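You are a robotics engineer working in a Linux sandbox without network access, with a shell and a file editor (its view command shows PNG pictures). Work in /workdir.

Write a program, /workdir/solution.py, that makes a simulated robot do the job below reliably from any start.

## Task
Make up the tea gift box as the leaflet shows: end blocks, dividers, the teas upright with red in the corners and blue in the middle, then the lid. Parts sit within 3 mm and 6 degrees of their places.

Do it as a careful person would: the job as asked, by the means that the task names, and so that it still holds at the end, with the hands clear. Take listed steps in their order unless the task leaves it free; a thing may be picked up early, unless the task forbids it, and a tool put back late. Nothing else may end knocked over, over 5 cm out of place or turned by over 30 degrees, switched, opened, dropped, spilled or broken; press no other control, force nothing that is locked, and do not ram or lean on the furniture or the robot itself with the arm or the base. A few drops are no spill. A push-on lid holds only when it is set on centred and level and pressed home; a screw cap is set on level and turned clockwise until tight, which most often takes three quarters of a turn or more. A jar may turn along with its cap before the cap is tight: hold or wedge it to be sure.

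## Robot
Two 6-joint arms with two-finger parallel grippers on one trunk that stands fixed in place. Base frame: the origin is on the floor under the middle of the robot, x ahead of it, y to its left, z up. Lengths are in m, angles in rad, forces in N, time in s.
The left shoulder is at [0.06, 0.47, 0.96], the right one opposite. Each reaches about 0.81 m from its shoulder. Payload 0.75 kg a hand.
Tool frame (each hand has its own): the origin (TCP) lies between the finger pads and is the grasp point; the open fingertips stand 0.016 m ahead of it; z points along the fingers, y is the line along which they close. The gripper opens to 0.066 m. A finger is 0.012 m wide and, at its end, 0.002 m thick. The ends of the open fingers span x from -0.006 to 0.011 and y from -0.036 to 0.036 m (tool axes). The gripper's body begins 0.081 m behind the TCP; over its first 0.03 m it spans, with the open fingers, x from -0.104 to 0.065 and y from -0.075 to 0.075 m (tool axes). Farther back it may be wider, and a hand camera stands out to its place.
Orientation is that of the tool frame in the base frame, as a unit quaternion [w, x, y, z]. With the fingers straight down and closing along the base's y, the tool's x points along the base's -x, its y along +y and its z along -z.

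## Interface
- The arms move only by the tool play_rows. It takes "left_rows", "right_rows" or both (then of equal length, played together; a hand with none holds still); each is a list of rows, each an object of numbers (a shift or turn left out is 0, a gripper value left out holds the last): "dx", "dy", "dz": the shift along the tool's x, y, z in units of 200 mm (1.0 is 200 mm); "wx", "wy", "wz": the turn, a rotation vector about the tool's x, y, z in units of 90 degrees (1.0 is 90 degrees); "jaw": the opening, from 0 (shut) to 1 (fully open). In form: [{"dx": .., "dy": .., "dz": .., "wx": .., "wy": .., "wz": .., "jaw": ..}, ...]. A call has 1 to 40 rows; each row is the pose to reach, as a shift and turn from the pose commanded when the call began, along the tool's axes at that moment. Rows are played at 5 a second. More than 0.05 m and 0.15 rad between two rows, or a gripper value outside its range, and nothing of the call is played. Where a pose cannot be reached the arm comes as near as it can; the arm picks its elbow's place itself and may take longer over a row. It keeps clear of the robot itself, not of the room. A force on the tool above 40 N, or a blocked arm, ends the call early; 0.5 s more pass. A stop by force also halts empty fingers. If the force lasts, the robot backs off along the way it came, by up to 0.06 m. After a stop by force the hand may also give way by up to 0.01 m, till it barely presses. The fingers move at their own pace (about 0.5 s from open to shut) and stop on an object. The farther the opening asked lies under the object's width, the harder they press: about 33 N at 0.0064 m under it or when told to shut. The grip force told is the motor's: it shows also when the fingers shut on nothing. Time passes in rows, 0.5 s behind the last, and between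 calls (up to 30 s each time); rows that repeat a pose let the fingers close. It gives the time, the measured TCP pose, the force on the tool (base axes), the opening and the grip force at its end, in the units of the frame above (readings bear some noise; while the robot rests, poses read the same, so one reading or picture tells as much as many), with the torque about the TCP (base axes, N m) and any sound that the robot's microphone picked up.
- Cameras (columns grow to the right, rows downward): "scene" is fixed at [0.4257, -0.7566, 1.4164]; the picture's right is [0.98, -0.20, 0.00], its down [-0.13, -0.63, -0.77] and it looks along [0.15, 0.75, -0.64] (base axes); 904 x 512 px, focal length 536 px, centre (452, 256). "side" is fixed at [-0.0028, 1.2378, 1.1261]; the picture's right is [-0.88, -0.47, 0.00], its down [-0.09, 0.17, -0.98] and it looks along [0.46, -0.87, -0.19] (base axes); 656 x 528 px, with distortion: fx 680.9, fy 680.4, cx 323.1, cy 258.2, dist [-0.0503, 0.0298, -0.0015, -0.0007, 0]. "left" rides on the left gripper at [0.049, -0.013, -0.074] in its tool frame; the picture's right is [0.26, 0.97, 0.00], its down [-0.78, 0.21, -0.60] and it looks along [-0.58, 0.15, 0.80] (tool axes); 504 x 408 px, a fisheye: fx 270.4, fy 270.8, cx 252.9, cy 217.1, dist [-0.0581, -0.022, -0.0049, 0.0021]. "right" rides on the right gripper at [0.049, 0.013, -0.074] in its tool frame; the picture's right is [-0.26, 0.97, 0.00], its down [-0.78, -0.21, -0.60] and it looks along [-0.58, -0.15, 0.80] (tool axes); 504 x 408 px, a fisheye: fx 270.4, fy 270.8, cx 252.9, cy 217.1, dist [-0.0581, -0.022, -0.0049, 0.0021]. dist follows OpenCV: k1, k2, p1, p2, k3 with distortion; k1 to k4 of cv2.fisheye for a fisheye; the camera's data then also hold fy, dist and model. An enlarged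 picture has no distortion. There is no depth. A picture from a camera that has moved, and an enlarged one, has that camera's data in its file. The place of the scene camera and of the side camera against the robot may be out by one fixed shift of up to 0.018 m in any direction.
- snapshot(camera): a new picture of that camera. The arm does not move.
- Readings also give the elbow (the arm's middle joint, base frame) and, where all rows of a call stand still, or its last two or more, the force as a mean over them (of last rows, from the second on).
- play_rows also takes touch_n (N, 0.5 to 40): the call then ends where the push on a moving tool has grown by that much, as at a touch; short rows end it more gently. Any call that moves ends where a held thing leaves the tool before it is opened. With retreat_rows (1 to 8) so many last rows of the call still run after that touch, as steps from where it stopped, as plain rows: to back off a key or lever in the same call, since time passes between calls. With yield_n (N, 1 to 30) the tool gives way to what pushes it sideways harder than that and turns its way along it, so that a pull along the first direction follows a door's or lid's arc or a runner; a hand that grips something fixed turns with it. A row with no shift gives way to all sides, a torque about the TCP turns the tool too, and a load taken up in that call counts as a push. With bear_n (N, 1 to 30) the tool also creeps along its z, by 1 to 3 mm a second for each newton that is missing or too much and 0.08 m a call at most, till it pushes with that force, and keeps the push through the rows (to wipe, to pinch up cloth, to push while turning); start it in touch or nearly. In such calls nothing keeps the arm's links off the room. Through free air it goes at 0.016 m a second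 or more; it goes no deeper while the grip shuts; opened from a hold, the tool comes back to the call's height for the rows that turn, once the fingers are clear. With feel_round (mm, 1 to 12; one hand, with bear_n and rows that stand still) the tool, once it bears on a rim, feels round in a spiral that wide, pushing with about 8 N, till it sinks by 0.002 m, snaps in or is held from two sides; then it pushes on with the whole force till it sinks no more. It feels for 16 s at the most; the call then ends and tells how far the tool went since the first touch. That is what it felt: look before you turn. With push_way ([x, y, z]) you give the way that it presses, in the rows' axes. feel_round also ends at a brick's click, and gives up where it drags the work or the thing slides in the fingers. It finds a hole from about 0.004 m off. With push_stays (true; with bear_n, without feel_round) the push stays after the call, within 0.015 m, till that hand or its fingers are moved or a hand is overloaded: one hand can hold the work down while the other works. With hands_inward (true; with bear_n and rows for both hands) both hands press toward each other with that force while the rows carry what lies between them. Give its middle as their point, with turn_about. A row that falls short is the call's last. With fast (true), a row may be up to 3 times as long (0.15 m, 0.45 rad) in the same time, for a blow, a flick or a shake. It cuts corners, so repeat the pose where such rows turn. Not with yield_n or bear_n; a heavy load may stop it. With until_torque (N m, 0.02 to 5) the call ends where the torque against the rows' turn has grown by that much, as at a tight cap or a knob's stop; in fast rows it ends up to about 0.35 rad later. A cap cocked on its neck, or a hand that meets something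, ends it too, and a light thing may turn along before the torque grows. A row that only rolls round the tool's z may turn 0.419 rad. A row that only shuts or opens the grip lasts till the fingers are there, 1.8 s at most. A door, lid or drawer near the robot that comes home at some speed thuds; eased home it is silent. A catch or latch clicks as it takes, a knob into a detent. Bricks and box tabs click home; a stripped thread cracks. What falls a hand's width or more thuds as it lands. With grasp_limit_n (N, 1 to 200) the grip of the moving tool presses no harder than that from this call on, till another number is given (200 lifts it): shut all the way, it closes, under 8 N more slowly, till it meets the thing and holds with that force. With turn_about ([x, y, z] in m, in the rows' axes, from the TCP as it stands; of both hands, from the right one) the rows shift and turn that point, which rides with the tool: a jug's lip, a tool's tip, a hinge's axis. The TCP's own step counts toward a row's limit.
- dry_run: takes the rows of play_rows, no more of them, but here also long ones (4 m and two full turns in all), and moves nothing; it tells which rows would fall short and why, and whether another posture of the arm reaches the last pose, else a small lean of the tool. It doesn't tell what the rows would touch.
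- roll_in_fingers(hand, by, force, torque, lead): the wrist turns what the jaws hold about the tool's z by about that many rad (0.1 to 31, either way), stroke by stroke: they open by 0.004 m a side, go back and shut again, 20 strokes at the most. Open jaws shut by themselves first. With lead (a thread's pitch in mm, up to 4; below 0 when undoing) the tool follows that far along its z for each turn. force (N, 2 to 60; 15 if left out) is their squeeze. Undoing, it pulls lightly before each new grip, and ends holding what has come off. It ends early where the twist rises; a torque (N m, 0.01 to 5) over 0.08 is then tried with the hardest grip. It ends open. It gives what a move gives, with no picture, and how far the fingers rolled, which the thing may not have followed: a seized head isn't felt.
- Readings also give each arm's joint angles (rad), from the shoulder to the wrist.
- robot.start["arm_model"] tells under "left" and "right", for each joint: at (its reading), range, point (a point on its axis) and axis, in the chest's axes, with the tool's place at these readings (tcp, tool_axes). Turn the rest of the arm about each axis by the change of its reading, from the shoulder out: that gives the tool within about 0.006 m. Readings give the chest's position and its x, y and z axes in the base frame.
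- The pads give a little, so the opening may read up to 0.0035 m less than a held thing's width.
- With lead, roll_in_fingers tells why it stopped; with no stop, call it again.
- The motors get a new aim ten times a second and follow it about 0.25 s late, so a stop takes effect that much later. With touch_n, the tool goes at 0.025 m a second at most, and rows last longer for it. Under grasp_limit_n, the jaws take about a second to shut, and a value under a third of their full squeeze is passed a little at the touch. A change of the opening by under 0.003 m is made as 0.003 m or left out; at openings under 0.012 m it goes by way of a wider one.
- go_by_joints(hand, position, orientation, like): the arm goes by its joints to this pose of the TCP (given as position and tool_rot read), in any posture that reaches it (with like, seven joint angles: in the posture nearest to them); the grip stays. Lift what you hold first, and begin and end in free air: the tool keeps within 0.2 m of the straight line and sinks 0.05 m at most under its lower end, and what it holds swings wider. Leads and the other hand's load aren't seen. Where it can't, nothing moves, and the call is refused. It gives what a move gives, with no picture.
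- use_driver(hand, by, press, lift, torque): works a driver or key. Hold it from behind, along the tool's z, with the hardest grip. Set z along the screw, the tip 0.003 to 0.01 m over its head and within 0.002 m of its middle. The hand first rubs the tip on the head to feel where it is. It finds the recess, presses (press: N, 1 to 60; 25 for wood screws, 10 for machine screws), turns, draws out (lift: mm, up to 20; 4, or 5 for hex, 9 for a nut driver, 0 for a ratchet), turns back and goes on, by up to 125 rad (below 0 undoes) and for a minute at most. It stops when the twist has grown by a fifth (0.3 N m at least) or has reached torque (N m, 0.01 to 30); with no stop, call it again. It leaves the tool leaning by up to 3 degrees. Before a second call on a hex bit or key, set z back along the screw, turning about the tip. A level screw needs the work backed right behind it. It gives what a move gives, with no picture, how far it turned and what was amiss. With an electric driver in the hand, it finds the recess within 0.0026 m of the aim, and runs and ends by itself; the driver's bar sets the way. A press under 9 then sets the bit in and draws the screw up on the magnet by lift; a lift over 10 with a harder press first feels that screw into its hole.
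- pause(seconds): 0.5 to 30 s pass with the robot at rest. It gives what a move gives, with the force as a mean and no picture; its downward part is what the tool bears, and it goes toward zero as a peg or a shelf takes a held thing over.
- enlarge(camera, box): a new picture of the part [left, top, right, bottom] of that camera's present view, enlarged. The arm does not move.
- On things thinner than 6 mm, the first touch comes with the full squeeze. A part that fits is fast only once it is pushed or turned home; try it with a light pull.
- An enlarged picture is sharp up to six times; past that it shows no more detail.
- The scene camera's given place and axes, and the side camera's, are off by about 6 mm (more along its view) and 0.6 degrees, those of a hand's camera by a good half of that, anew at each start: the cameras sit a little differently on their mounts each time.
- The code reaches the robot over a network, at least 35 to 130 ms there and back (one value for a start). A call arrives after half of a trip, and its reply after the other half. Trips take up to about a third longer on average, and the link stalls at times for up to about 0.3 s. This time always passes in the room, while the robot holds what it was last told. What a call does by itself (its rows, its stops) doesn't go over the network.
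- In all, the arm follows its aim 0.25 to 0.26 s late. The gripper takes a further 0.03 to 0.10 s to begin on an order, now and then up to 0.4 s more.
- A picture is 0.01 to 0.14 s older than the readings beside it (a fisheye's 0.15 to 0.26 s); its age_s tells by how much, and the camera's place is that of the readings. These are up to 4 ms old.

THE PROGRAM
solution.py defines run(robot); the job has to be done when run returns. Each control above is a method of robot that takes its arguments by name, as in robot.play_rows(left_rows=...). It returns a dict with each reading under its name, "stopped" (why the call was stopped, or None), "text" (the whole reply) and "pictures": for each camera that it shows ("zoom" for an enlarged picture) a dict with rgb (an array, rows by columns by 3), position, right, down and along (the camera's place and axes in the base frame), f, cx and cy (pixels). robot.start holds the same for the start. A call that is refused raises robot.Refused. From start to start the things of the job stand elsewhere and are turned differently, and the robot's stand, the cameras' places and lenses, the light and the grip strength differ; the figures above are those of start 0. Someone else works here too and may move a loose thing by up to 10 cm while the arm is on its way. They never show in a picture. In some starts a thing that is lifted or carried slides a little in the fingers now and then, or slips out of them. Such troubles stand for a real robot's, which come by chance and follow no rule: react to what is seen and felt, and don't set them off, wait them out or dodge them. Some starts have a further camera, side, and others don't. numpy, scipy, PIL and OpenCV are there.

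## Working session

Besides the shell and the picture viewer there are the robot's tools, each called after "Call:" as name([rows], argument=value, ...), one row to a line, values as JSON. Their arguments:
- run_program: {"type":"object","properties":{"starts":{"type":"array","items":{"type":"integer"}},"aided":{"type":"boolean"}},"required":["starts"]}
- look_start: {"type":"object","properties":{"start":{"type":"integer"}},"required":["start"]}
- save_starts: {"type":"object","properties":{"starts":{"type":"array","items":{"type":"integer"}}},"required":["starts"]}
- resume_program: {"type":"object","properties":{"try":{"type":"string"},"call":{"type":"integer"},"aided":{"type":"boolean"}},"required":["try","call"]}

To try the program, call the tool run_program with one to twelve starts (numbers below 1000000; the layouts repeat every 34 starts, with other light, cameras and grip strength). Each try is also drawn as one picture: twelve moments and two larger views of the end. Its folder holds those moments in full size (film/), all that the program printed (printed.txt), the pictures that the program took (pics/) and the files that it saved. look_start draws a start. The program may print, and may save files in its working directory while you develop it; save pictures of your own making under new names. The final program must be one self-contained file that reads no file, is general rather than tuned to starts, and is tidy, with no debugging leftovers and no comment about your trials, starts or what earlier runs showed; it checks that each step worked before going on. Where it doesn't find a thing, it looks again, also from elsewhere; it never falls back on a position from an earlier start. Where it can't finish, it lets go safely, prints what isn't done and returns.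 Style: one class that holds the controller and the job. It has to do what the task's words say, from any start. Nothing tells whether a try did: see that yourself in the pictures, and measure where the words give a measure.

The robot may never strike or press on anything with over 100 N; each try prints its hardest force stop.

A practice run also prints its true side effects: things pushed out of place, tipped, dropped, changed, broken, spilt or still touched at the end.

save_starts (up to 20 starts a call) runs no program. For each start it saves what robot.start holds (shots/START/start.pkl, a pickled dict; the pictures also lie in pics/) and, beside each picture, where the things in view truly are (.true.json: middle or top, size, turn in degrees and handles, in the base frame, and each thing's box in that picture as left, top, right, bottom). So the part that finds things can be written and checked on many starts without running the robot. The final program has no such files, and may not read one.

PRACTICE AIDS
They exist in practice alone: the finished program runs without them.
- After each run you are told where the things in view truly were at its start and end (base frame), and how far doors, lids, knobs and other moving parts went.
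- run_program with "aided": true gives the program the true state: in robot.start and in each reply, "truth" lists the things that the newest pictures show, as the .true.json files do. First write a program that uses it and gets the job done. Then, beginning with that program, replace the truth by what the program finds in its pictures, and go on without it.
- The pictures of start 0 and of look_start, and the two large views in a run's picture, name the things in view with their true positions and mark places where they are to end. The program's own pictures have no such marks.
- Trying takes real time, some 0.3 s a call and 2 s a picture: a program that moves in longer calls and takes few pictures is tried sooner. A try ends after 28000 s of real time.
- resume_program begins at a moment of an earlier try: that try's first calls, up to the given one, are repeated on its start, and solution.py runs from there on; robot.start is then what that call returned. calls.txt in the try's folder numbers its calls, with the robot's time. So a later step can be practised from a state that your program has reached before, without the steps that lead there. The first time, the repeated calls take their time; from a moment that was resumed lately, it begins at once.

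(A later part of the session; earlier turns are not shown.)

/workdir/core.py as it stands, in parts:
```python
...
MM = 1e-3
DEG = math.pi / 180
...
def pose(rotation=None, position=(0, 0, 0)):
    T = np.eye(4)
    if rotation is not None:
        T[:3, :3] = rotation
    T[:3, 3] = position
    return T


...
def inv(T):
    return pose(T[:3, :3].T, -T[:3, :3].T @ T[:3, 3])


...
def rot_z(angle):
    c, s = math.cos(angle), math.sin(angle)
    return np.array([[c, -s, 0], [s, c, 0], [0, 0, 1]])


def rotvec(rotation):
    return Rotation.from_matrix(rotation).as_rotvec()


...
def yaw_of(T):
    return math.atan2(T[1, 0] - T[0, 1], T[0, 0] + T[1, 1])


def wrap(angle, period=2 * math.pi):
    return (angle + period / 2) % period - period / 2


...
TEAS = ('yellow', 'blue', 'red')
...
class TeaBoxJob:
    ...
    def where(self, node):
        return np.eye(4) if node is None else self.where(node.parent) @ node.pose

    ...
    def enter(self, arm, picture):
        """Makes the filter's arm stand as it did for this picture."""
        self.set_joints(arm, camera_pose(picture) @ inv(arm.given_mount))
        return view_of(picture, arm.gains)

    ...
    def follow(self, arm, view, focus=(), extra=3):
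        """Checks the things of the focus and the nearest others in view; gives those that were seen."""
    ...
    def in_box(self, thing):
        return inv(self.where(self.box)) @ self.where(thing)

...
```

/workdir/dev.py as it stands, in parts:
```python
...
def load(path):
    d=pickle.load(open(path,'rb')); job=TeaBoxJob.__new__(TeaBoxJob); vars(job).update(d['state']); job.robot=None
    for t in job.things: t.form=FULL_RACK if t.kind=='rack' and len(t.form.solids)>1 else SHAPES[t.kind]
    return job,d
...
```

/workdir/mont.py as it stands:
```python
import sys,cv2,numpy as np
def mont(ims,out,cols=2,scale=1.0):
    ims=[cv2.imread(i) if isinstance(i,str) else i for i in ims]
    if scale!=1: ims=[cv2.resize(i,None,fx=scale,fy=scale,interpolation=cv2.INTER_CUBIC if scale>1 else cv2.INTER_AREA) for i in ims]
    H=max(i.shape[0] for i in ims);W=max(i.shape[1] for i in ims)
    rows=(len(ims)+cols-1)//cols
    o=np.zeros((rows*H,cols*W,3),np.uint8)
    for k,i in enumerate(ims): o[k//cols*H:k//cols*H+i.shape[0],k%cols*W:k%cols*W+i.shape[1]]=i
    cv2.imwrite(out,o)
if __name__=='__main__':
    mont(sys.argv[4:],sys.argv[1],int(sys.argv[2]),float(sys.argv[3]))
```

View /workdir/v/a.png

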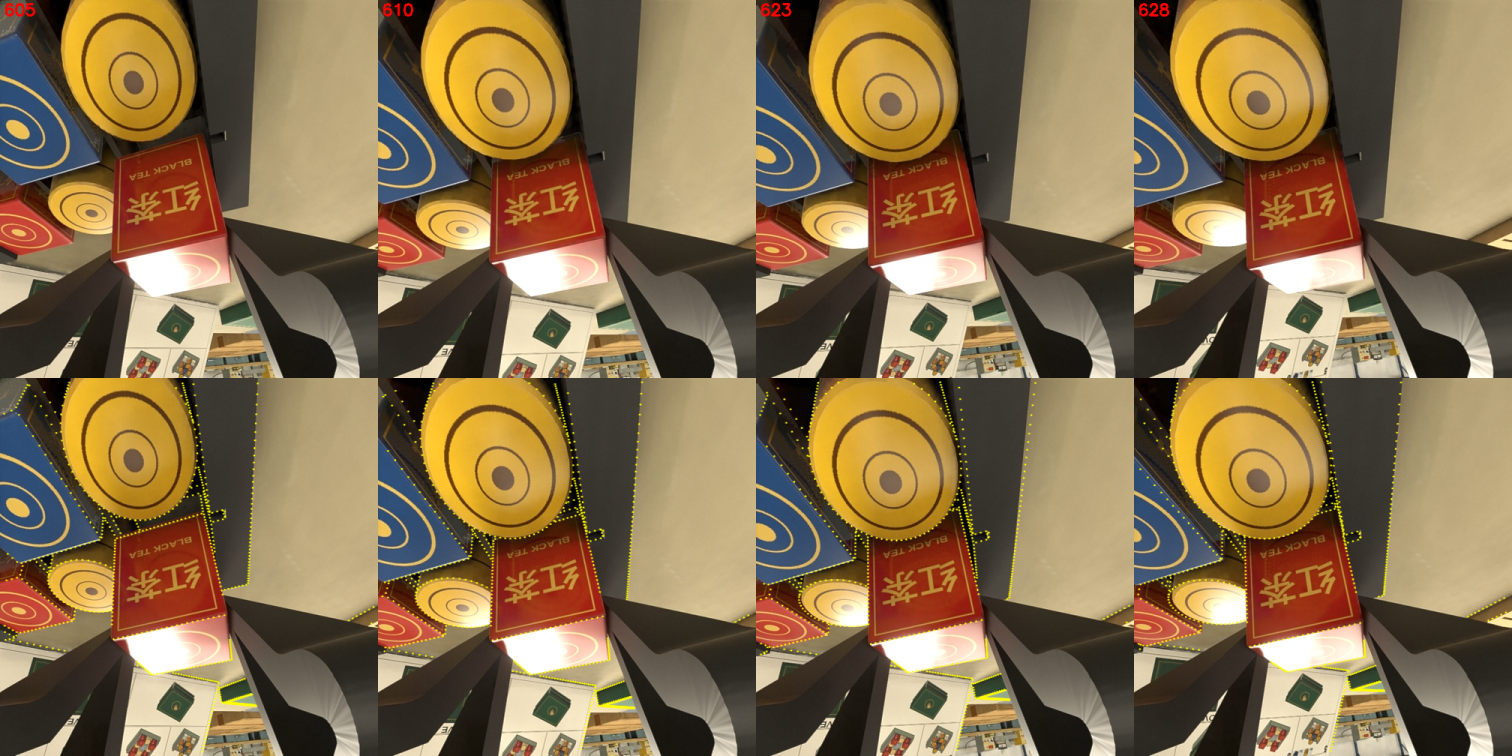

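```bash
cd /workdir && cat > t_g.py <<'E'
from dev import *
# for each tea gate-40 probe: estimated foot offset in the box frame, and the estimated cell walls
for run in sys.argv[1:]:
    L=open(f'runs/{run}/log.txt').read().split('\n')
    for l in L:
        w=l.split()
        if len(w)>5 and w[2]=='GATE' and w[3] in TEAS and w[4]=='40':
            n=int(w[0][1:]); job,d=load(f'runs/{run}/st/look{n:04d}.pkl'); arm=[a for a in job.arms if a.name==d['arm']][0]
            t=[t for t in job.things if t.parent is arm.hand][0]; P0=t.pose.copy()
            job.follow(arm,job.enter(arm,d['picture']),[t,job.box],2)
            T=job.in_box(t); p=T[:3,3]/MM; f=job.filled
            xs=sorted([f[0].pose[0,3]/MM-8-1.6*0,f[1].pose[0,3]/MM+8]+[c.pose[0,3]/MM+s*1.6 for c in f[4:6] for s in(-1,1)])
            ys=sorted([69.8,-69.8]+[c.pose[1,3]/MM+s*1.6 for c in f[2:4] for s in(-1,1)])
            i,j=(int(np.round(v/47))+1 for v in p[:2])
            jaw='xy'[int(abs((inv(job.where(job.box))@job.where(arm.hand))[1,1])>.7)]
            print(run[-2:],n,w[3][:3],w[5][:2],(i-1,j-1),'jaw',jaw,'gaps x %.1f %.1f y %.1f %.1f z %.1f'%(p[0]-20.5-xs[2*i],xs[2*i+1]-p[0]-20.5,p[1]-20.5-ys[2*j],ys[2*j+1]-p[1]-20.5,p[2]),'tilt',rotvec(T[:3,:3]@rot_z(-yaw_of(T)))[:2]/DEG,'yaw %.1f'%(wrap(yaw_of(T),math.pi/2)/DEG*(t.kind!='yellow')))
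E
python t_g.py 022_start47 022_start44 022_start43| grep -v "yel ok"
```

```text
47 499 blu ok (0, 0) jaw x gaps x 0.4 1.9 y 1.3 2.8 z 34.6 tilt [ 0.11 -0.05] yaw 0.2
47 525 red ok (1, -1) jaw y gaps x 1.9 18.8 y 1.2 1.2 z 34.1 tilt [-0.14 -0.11] yaw 0.1
47 556 red ok (-1, -1) jaw y gaps x 16.6 1.4 y 1.6 1.0 z 35.1 tilt [-0.19 -0.17] yaw 0.0
47 582 red ok (1, 1) jaw x gaps x 2.4 18.2 y 0.2 3.8 z 33.8 tilt [0.26 0.07] yaw -0.2
47 610 red BL (-1, 1) jaw x gaps x 15.8 1.8 y 3.3 0.6 z 40.2 tilt [ 0.16 -0.11] yaw 0.2
47 623 red BL (-1, 1) jaw x gaps x 18.4 -0.8 y 0.1 3.9 z 40.1 tilt [-1.47  0.3 ] yaw 0.0
47 628 red BL (-1, 1) jaw x gaps x 16.6 3.6 y 2.2 1.7 z 40.6 tilt [-0.69  0.23] yaw -0.0
47 635 red BL (-1, 1) jaw x gaps x 20.1 -0.1 y 2.0 2.0 z 40.8 tilt [-0.63 -0.05] yaw 0.2
47 651 red BL (-1, 1) jaw x gaps x 18.6 1.5 y 0.9 3.1 z 41.3 tilt [-0.97  0.4 ] yaw 0.7
47 658 red BL (-1, 1) jaw x gaps x 17.8 -0.4 y 0.5 3.5 z 41.1 tilt [-1.13  0.04] yaw -0.1
47 667 red BL (-1, 1) jaw x gaps x 17.4 0.2 y 0.5 3.5 z 41.0 tilt [-1.15  0.13] yaw 0.2
47 676 red BL (-1, 1) jaw x gaps x 17.4 0.3 y 1.8 2.2 z 41.3 tilt [-0.34  0.03] yaw 0.2
47 691 red BL (-1, 1) jaw x gaps x 16.9 1.0 y 1.7 2.3 z 41.2 tilt [-0.48  0.37] yaw 0.5
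47 696 red BL (-1, 1) jaw x gaps x 17.1 0.9 y 1.6 2.4 z 41.2 tilt [-0.47 -0.1 ] yaw 0.2
47 703 red BL (-1, 1) jaw x gaps x 18.4 -0.3 y 2.1 1.9 z 41.2 tilt [-0.11  0.06] yaw 0.2
47 708 red BL (-1, 1) jaw x gaps x 16.8 1.3 y 1.9 2.1 z 40.9 tilt [-0.74  0.27] yaw 0.0
44 489 blu BL (0, 0) jaw y gaps x 1.0 2.0 y 1.4 1.5 z 39.0 tilt [-0.    1.47] yaw -0.1
44 494 blu ok (0, 0) jaw y gaps x 4.3 1.4 y 2.7 0.3 z 37.3 tilt [0.16 0.44] yaw 0.0
44 526 red ok (-1, -1) jaw y gaps x 19.3 -1.2 y 1.4 2.5 z 35.1 tilt [-0.13 -0.54] yaw 0.7
44 552 red ok (-1, 1) jaw y gaps x 18.5 -0.6 y 1.8 1.5 z 35.0 tilt [-0.02 -3.11] yaw -0.1
44 586 red ok (1, 1) jaw y gaps x 1.4 19.6 y 2.0 1.3 z 35.2 tilt [0.01 0.65] yaw 0.1
44 619 red BL (1, -1) jaw y gaps x 3.8 17.3 y 3.7 0.1 z 38.6 tilt [ 0.64 -2.26] yaw -0.3
44 625 red BL (1, -1) jaw y gaps x 1.9 19.1 y 1.9 2.0 z 38.5 tilt [ 0.19 -0.6 ] yaw -0.3
44 634 red BL (1, -1) jaw y gaps x 0.7 17.8 y 3.0 0.9 z 39.4 tilt [0.47 0.07] yaw -0.0
44 640 red BL (1, -1) jaw y gaps x 0.9 19.6 y 4.1 -0.2 z 39.9 tilt [ 0.65 -0.1 ] yaw -0.3
44 653 red BL (1, -1) jaw y gaps x 1.0 19.9 y 2.4 1.5 z 39.3 tilt [-0.36  3.44] yaw -0.1
44 661 red BL (1, -1) jaw y gaps x 0.6 21.8 y 2.2 1.8 z 39.5 tilt [-0.24  3.37] yaw 0.1
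44 667 red ok (1, -1) jaw y gaps x -1.1 23.5 y 4.3 -0.3 z 34.5 tilt [0.71 0.21] yaw -0.2
43 303 yel BL (0, 1) jaw y gaps x 5.3 -1.9 y 0.4 3.6 z 38.5 tilt [-0.88 -1.83] yaw -0.0
43 436 blu ok (0, 0) jaw y gaps x 1.8 1.4 y 2.6 0.2 z 34.6 tilt [ 0.13 -0.38] yaw 0.0
43 462 red ok (-1, 1) jaw y gaps x 16.1 2.9 y 3.1 0.8 z 35.4 tilt [0.25 1.29] yaw -0.2
43 490 red BL (-1, -1) jaw y gaps x 18.5 -0.1 y 2.5 0.8 z 38.8 tilt [-0.19 -1.24] yaw 0.1
43 495 red BL (-1, -1) jaw y gaps x 18.5 -0.7 y 1.6 1.1 z 38.7 tilt [ 0.07 -0.86] yaw 0.1
43 500 red BL (-1, -1) jaw y gaps x 17.6 -0.9 y 2.0 0.6 z 38.6 tilt [-0.15 -1.08] yaw -0.1
43 509 red BL (-1, -1) jaw y gaps x 17.8 -0.4 y 2.5 0.1 z 38.5 tilt [-0.02 -1.18] yaw 0.1
43 527 red ok (-1, -1) jaw y gaps x 17.9 -2.7 y 2.1 0.5 z 35.3 tilt [-0.22 -3.15] yaw 0.2
43 557 red ok (1, -1) jaw y gaps x 2.0 16.5 y 3.8 0.0 z 33.7 tilt [-0.2  -0.84] yaw 0.1
43 587 red BL (1, 1) jaw y gaps x 0.6 17.9 y 2.7 1.4 z 38.7 tilt [0.25 1.79] yaw -0.2
43 592 red ok (1, 1) jaw y gaps x 1.8 17.2 y 2.4 1.7 z 35.9 tilt [ 0.17 -0.09] yaw -0.2
```

```bash
cd /workdir; ls; wc -l src/*; cat build.py; cat tail.py; cat cfg.json; df -h /workdir | tail -1
```

```text
build.py
cfg.json
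core.py
dev.py
ed.py
lg.sh
mont.py
old
ov.sh
pics
plot.py
runs
shots
solution.py
src
start0
t_a.py
t_b.py
t_c.py
t_cam.py
t_cam2.py
t_dq.py
t_e.py
t_fing.py
t_fing2.py
t_fing3.py
t_fit.py
t_fr.py
t_g.py
t_h.py
t_h2.py
t_info.py
t_k.py
t_l.py
t_l2.py
t_lay.py
t_lay2.py
t_lidleaf.py
t_mont.py
t_ov.py
t_plan.py
t_scan.py
t_scan2.py
tail.py
tail_dev.py
tail_exp.py
tail_survey.py
v
   96 src/10_geom.py
   51 src/15_arm.py
  145 src/20_shapes.py
  286 src/30_vision.py
  133 src/35_grasps.py
  139 src/40_model.py
  224 src/45_look.py
  132 src/50_move.py
  159 src/55_plan.py
  256 src/60_handle.py
   47 src/70_job.py
 1668 total
import glob,sys
src=''.join(open(f).read() for f in sorted(glob.glob('/workdir/src/*.py')))
open('/workdir/core.py','w').write(src)
tail=''.join(open(f'/workdir/{f}').read() for f in sys.argv[1:])
open('/workdir/solution.py','w').write(src+tail)


# ================================================================ DEV
import pickle, time, os, traceback, copy
cv2.setNumThreads(1)
np.set_printoptions(precision=2, suppress=True, linewidth=200)
U6 = np.array([MM] * 3 + [DEG] * 3)


class Spy:
    def __init__(s, robot):
        s.robot, s.start, s.Refused, s.log, s.n, s.tag = robot, robot.start, robot.Refused, [], 0, ''

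    def __getattr__(s, name):
        def call(**k):
            s.n += 1
            r = getattr(s.robot, name)(**k)
            e = {a: b for a, b in r.items() if a != 'pictures'}
            e.update(name=name, n=s.n, tag=s.tag, args={a: b for a, b in k.items() if not a.endswith('_rows')})
            s.log.append(e)
            if r.get('stopped'):
                print(f'#{s.n} t=0 STOPPED', r['stopped'], file=open('log.txt', 'a'))
            return r
        return call


def state_of(job):
    return {k: v for k, v in vars(job).items() if k not in ('robot', 'reply')} | {
        'reply': {a: b for a, b in job.reply.items() if a != 'pictures'}}


def dump(job, name, **more):
    os.makedirs('st', exist_ok=True)
    pickle.dump(dict(state=state_of(job), n=job.robot.n, **more), open(f'st/{name}.pkl', 'wb'))
{"upto":16,"troubles":3}
/dev/vda        252G  5.3G   76G   7% /
```

```bash
cd /workdir; cat src/10_geom* src/15_arm* src/20_shapes*
```

```text
import math
from types import SimpleNamespace as Bag

import cv2
import numpy as np
from scipy.linalg import block_diag
from scipy.spatial import ConvexHull
from scipy.spatial.transform import Rotation

MM = 1e-3
DEG = math.pi / 180


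# ---------------------------------------------------------------- poses (4 x 4 matrices)

def pose(rotation=None, position=(0, 0, 0)):
    T = np.eye(4)
    if rotation is not None:
        T[:3, :3] = rotation
    T[:3, 3] = position
    return T


def shift(x=0.0, y=0.0, z=0.0):
    return pose(None, (x, y, z))


def inv(T):
    return pose(T[:3, :3].T, -T[:3, :3].T @ T[:3, 3])


def apply(T, points):
    return np.asarray(points) @ T[:3, :3].T + T[:3, 3]


def rot(vector):
    return cv2.Rodrigues(np.asarray(vector, float))[0]


def rot_y(angle):
    c, s = math.cos(angle), math.sin(angle)
    return np.array([[c, 0, s], [0, 1, 0], [-s, 0, c]])


def rot_z(angle):
    c, s = math.cos(angle), math.sin(angle)
    return np.array([[c, -s, 0], [s, c, 0], [0, 0, 1]])


def rotvec(rotation):
    return Rotation.from_matrix(rotation).as_rotvec()


def twist(v):
    """The pose that shifts by v[:3] and turns by the rotation vector v[3:]."""
    return pose(rot(v[3:]), v[:3])


def untwist(T):
    return np.r_[T[:3, 3], rotvec(T[:3, :3])]


def adjoint(T):
    """Takes a small twist in T's own frame to the frame in which T is given."""
    A = np.zeros((6, 6))
    A[:3, :3] = A[3:, 3:] = T[:3, :3]
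    A[:3, 3:] = np.cross(T[:3, 3], T[:3, :3].T).T
    return A


def flat(x, y, yaw, z=0.0):
    return pose(rot_z(yaw), (x, y, z))


def yaw_of(T):
    return math.atan2(T[1, 0] - T[0, 1], T[0, 0] + T[1, 1])


def wrap(angle, period=2 * math.pi):
    return (angle + period / 2) % period - period / 2


def lean_of(T):
    return math.acos(min(1.0, T[2, 2]))


def between(A, B, t):
    turn = rot(t * rotvec(A[:3, :3].T @ B[:3, :3]))
    return pose(A[:3, :3] @ turn, A[:3, 3] + t * (B[:3, 3] - A[:3, 3]))


def gap(A, B):
    """Distance and angle between two poses."""
    return np.linalg.norm(A[:3, 3] - B[:3, 3]), np.linalg.norm(rotvec(A[:3, :3].T @ B[:3, :3]))


# ---------------------------------------------------------------- an arm, seen from its shoulder
# Joints: waist, shoulder, elbow, forearm roll, wrist pitch, wrist roll.

UPPER_ARM, BEND, FOREARM, WRIST = math.hypot(0.3, 0.06), math.atan2(0.06, 0.3), 0.3, 0.1997
JOINT_LOW = np.array([-2.0, -1.2, 0.55, -1.5, 0.2, -2.95])
JOINT_HIGH = np.array([2.0, 1.15, 2.7, 1.5, 2.1, 2.95])
JOINT_SLACK = np.array([0.1, 0.1, 0.2, 0.2, 0.1, 0.12])     # what plans leave for corrections
PINCH = shift(4 * MM, 0, 16 * MM)           # the middle between the fingertips, in the tool's frame
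JAW_SPAN = 66 * MM


def arm_pose(q):
    """The tool's pose at these joint angles, and its twist for a turn of each joint."""
    waist = rot_z(q[0])
    fore = waist @ rot_y(q[1] + q[2])
    rolled = fore @ rot_z(q[3])
    R = rolled @ rot_y(q[4]) @ rot_z(q[5])
    elbow = waist @ rot_y(q[1] + BEND)[:, 2] * UPPER_ARM
    wrist = elbow + fore[:, 2] * FOREARM
    tool = wrist + R[:, 2] * WRIST
    axes = np.array([waist[:, 2], waist[:, 1], waist[:, 1], fore[:, 2], rolled[:, 1], R[:, 2]])
    levers = tool - np.array([np.zeros(3), np.zeros(3), elbow, wrist, wrist, wrist])
    return pose(R, tool), np.hstack([np.cross(axes, levers) @ R, axes @ R]).T


def arm_joints(T):
    """The joint angles for one tool pose or an array of them; beyond reach the arm is straight."""
    x, y, z = np.moveaxis(T[..., :3, 3] - T[..., :3, 2] * WRIST, -1, 0)
    waist, out = np.arctan2(y, x), np.hypot(x, y)
    cosine = np.clip((out ** 2 + z ** 2 - UPPER_ARM ** 2 - FOREARM ** 2) / (2 * UPPER_ARM * FOREARM), -1, 1)
    elbow = np.arccos(cosine)
    upper = np.arctan2(out, z) - np.arctan2(FOREARM * np.sin(elbow), UPPER_ARM + FOREARM * cosine)
    ca, sa, cf, sf = (f(a)[..., None] for a in (waist, upper + elbow) for f in (np.cos, np.sin))
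    radial = ca * T[..., 0, :3] + sa * T[..., 1, :3]
    across = ca * T[..., 1, :3] - sa * T[..., 0, :3]
    under, ahead = cf * radial - sf * T[..., 2, :3], sf * radial + cf * T[..., 2, :3]
    return np.stack([waist, upper - BEND, elbow + BEND, np.arctan2(across[..., 2], under[..., 2]),
                     np.arccos(np.clip(ahead[..., 2], -1, 1)), np.arctan2(ahead[..., 1], -ahead[..., 0])], -1)


def usual_lag(q):
    """How far the joints come to rest from their aims, when they were rising and when falling."""
    reach = UPPER_ARM * math.sin(q[1] + BEND) + FOREARM * math.sin(q[1] + q[2])
    return np.array([[-3, 5, 1, -3.5, -5, -2.5], [3, 70 * reach, 17, 3.5, 5, 2.5]]) * 1e-3


def pointing(yaw, tilt=0.0, lean=0.0):
    """A tool that points down, tilted toward yaw about the line of its jaws and leaning along it."""
    return pose(rot_z(yaw) @ rot((lean, 0, 0)) @ rot_y(math.pi - tilt))


# ---------------------------------------------------------------- shapes of the parts
# A shape is a set of convex solids, for occlusion, and of the edges that a camera sees.
# Its origin is in the middle of its foot. Measures are in millimetres until shape() is done.

NONE, GREEN, RED, YELLOW, BLUE, DARK, WHITE, WOOD, HAND = range(9)


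def extrude(outline, axis, low, high):
    """Corners and edges of a flat outline drawn out along an axis."""
    a, b = (np.insert(np.array(outline, float), axis, level, axis=1) for level in (low, high))
    edges = np.concatenate([np.stack([a, np.roll(a, 1, 0)], 1), np.stack([b, np.roll(b, 1, 0)], 1),
                            np.stack([a, b], 1)])
    return np.vstack([a, b]), edges


def rectangle(x, y):
    return [(-x, -y), (x, -y), (x, y), (-x, y)]


def circle(radius, count=24):
    angles = np.arange(count) * 2 * math.pi / count
    return radius * np.c_[np.cos(angles), np.sin(angles)]


def cuboid(xs, ys, zs):
    return np.array([(x, y, z) for x in xs for y in ys for z in zs], float)


def shape(solids, edges=(), drums=(), top=None, repeats=2):
    """solids: (corners, colour); edges: arrays of end points; drums: (radius, low, high).

    top is the height at which it is known by its outline; it looks the same `repeats` times a turn.
    """
    planes = []
    for corners, _ in solids:
        faces = ConvexHull(corners * MM).equations
        planes.append(faces[np.unique(np.round(faces, 6) + 0.0, axis=0, return_index=True)[1]])
    corners = np.vstack([c for c, _ in solids]) * MM
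    low, high = corners.min(0), corners.max(0)
    return Bag(planes=np.vstack(planes), starts=np.cumsum([0] + [len(p) for p in planes[:-1]]),
               colours=np.array([c for _, c in solids]), low=low, high=high, repeats=repeats,
               middle=(low + high) / 2, radius=np.linalg.norm(high - low) / 2,
               edges=np.concatenate(edges) * MM if len(edges) else np.zeros((0, 2, 3)),
               drums=np.array(drums).reshape(-1, 3) * MM, top=high[2] if top is None else top * MM,
               solids=solids)


def box_shape(x=88.5, y=72.5, height=40.0, wall=2.5, floor=4.0):
    solids = []
    for s in (-1, 1):
        solids += [(cuboid((-x, x), (s * y, s * (y - wall)), (0, height)), GREEN),
                   (cuboid((s * x, s * (x - wall)), (-y, y), (0, height)), GREEN)]
    solids.append((cuboid((-x + wall, x - wall), (-y + wall, y - wall), (0, floor)), WHITE))
    return shape(solids, [extrude(rectangle(x, y), 2, 0, height)[1],
                          extrude(rectangle(x - wall, y - wall), 2, floor, height)[1]])


def block_shape(x=8.0, y=68.5, height=56.0, at=23.5, groove=1.9, depth=5.7):
    """The grooves are in the face at +x."""
    outline = [(-x, y), (-x, -y), (x, -y)]
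    for c in (-at, at):
        outline += [(x, c - groove), (x - depth, c - groove), (x - depth, c + groove), (x, c + groove)]
    solids = [(cuboid((-x, x - depth), (-y, y), (0, height)), DARK)]
    solids += [(cuboid((x - depth, x), ys, (0, height)), DARK)
               for ys in ((-y, -at - groove), (groove - at, at - groove), (at + groove, y))]
    return shape(solids, [extrude(outline + [(x, y)], 2, 0, height)[1]], repeats=1)


def divider_shape(x, slots_up, colour, y=1.6, height=36.0, at=23.5, slot=1.8, bevel=2.0):
    """It runs along x; two slots reach half way in from the top or from the bottom."""
    def place(points):
        return [(a, b if slots_up else height - b) for a, b in points]

    half, solids = height / 2, []
    outline = [(x - bevel, height), (x, height - bevel), (x, bevel), (x - bevel, 0),
               (bevel - x, 0), (-x, bevel), (-x, height - bevel), (bevel - x, height)]
    solids.append(place([(x, half), (x, bevel), (x - bevel, 0), (bevel - x, 0), (-x, bevel), (-x, half)]))
    for c in (-at, at):
        outline += [(c - slot - bevel, height), (c - slot, height - bevel), (c - slot, half),
                    (c + slot, half), (c + slot, height - bevel), (c + slot + bevel, height)]
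    for a, b in ((-x, -at - slot), (slot - at, at - slot), (at + slot, x)):
        solids.append(place([(a, half), (a, height - bevel), (a + bevel, height),
                             (b - bevel, height), (b, height - bevel), (b, half)]))
    solids = [(extrude(s, 1, -y, y)[0], colour) for s in solids]
    if not slots_up:
        solids.append((cuboid((bevel - x, x - bevel), (-y, y), (height, height + 0.05)), WHITE))
    return shape(solids, [extrude(place(outline), 1, -y, y)[1]])


def carton_shape(colour, half=20.5, height=52.5):
    corners, edges = extrude(rectangle(half, half), 2, 0, height)
    return shape([(corners, colour)], [edges], repeats=4)


def tube_shape(radius=20.5, height=52.5):
    return shape([(extrude(circle(radius), 2, 0, height)[0], YELLOW)], drums=[(radius, 0, height)], repeats=16)


def lid_shape(x=92.2, y=76.0, height=36.0, knob=12.0, top=58.0):
    """The gold border and ring that are printed on it are thin layers."""
    corners, edges = extrude(rectangle(x, y), 2, 0, height)
    borders, radii = [rectangle(84.3, 68.2), rectangle(83.0, 66.9)], (30.5, 28.4)
    layers = [(extrude(outline, 2, height - 1, height + 0.02 * (k + 1))[0], (YELLOW, GREEN)[k % 2])
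              for k, outline in enumerate(borders + [circle(radius) for radius in radii])]
    return shape([(corners, GREEN), (extrude(circle(knob, 16), 2, height, top)[0], WOOD)] + layers,
                 [edges] + [extrude(outline, 2, height, height)[1][:4] for outline in borders],
                 [(radius, height, height) for radius in radii], top=height)


def rack_shape(dividers=(), x=85.0, y=62.5, height=18.0):
    """dividers: (shape, offset from the rack's origin) of those that are to count as part of it."""
    corners, edges = extrude(rectangle(x, y), 2, 0, height)
    solids = [(corners, WOOD)] + [(c + at / MM, colour) for form, at in dividers for c, colour in form.solids]
    return shape(solids, [edges] + [(form.edges + at) / MM for form, at in dividers], repeats=1)


def leaflet_shape(y=213.0, height=266.0, back=154.0):
    """Its origin is in the middle of its front foot."""
    corners, _ = extrude([(0, 0), (back, height), (back + 3, height), (back + 3, 0)], 1, -y, y)
    front = corners[[0, 1, 5, 4]]
    return shape([(corners, WHITE)], [np.stack([front, np.roll(front, 1, 0)], 1)], top=0.0, repeats=1)


def fingers_shape(opening, colour=HAND):
    """Both fingers, in the frame of the pinch. They are wedges that meet at their tips."""
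    solids, edges = [], []
    for side in (-1, 1):
        def level(h, xs, outer):
            return [(x, side * (opening / MM / 2 + y), -h) for x in xs for y in (0.098 * h, outer)]

        tip, knee, waist = (level(h, (-5.1 - 0.357 * h, 5.1 + 0.194 * h), 1.25 + 0.452 * h) for h in (0, 46, 54))
        root = waist + level(66, (-28, 26), 31) + level(76, (-28, 27), 31) + level(97, (-20, 20), 31)
        solids += [(np.array(tip + waist), colour), (np.array(root), colour)]
        edges += list(zip(tip, knee)) + [(tip[0], tip[2]), (tip[2], tip[3])]
    return shape(solids, [np.array(edges)])


SHAPES = {'box': box_shape(), 'lid': lid_shape(), 'rack': rack_shape(), 'leaflet': leaflet_shape(),
          'block': block_shape(), 'long': divider_shape(74.0, True, WHITE),
          'cross': divider_shape(68.5, False, WOOD), 'red': carton_shape(RED), 'blue': carton_shape(BLUE),
          'yellow': tube_shape()}
RACK_PLACES = [(kind, np.array([0, (k - 1.5) * 32, 10]) * MM) for k, kind in enumerate(['long', 'cross'] * 2)]
FULL_RACK = rack_shape([(SHAPES[kind], at) for kind, at in RACK_PLACES])
```

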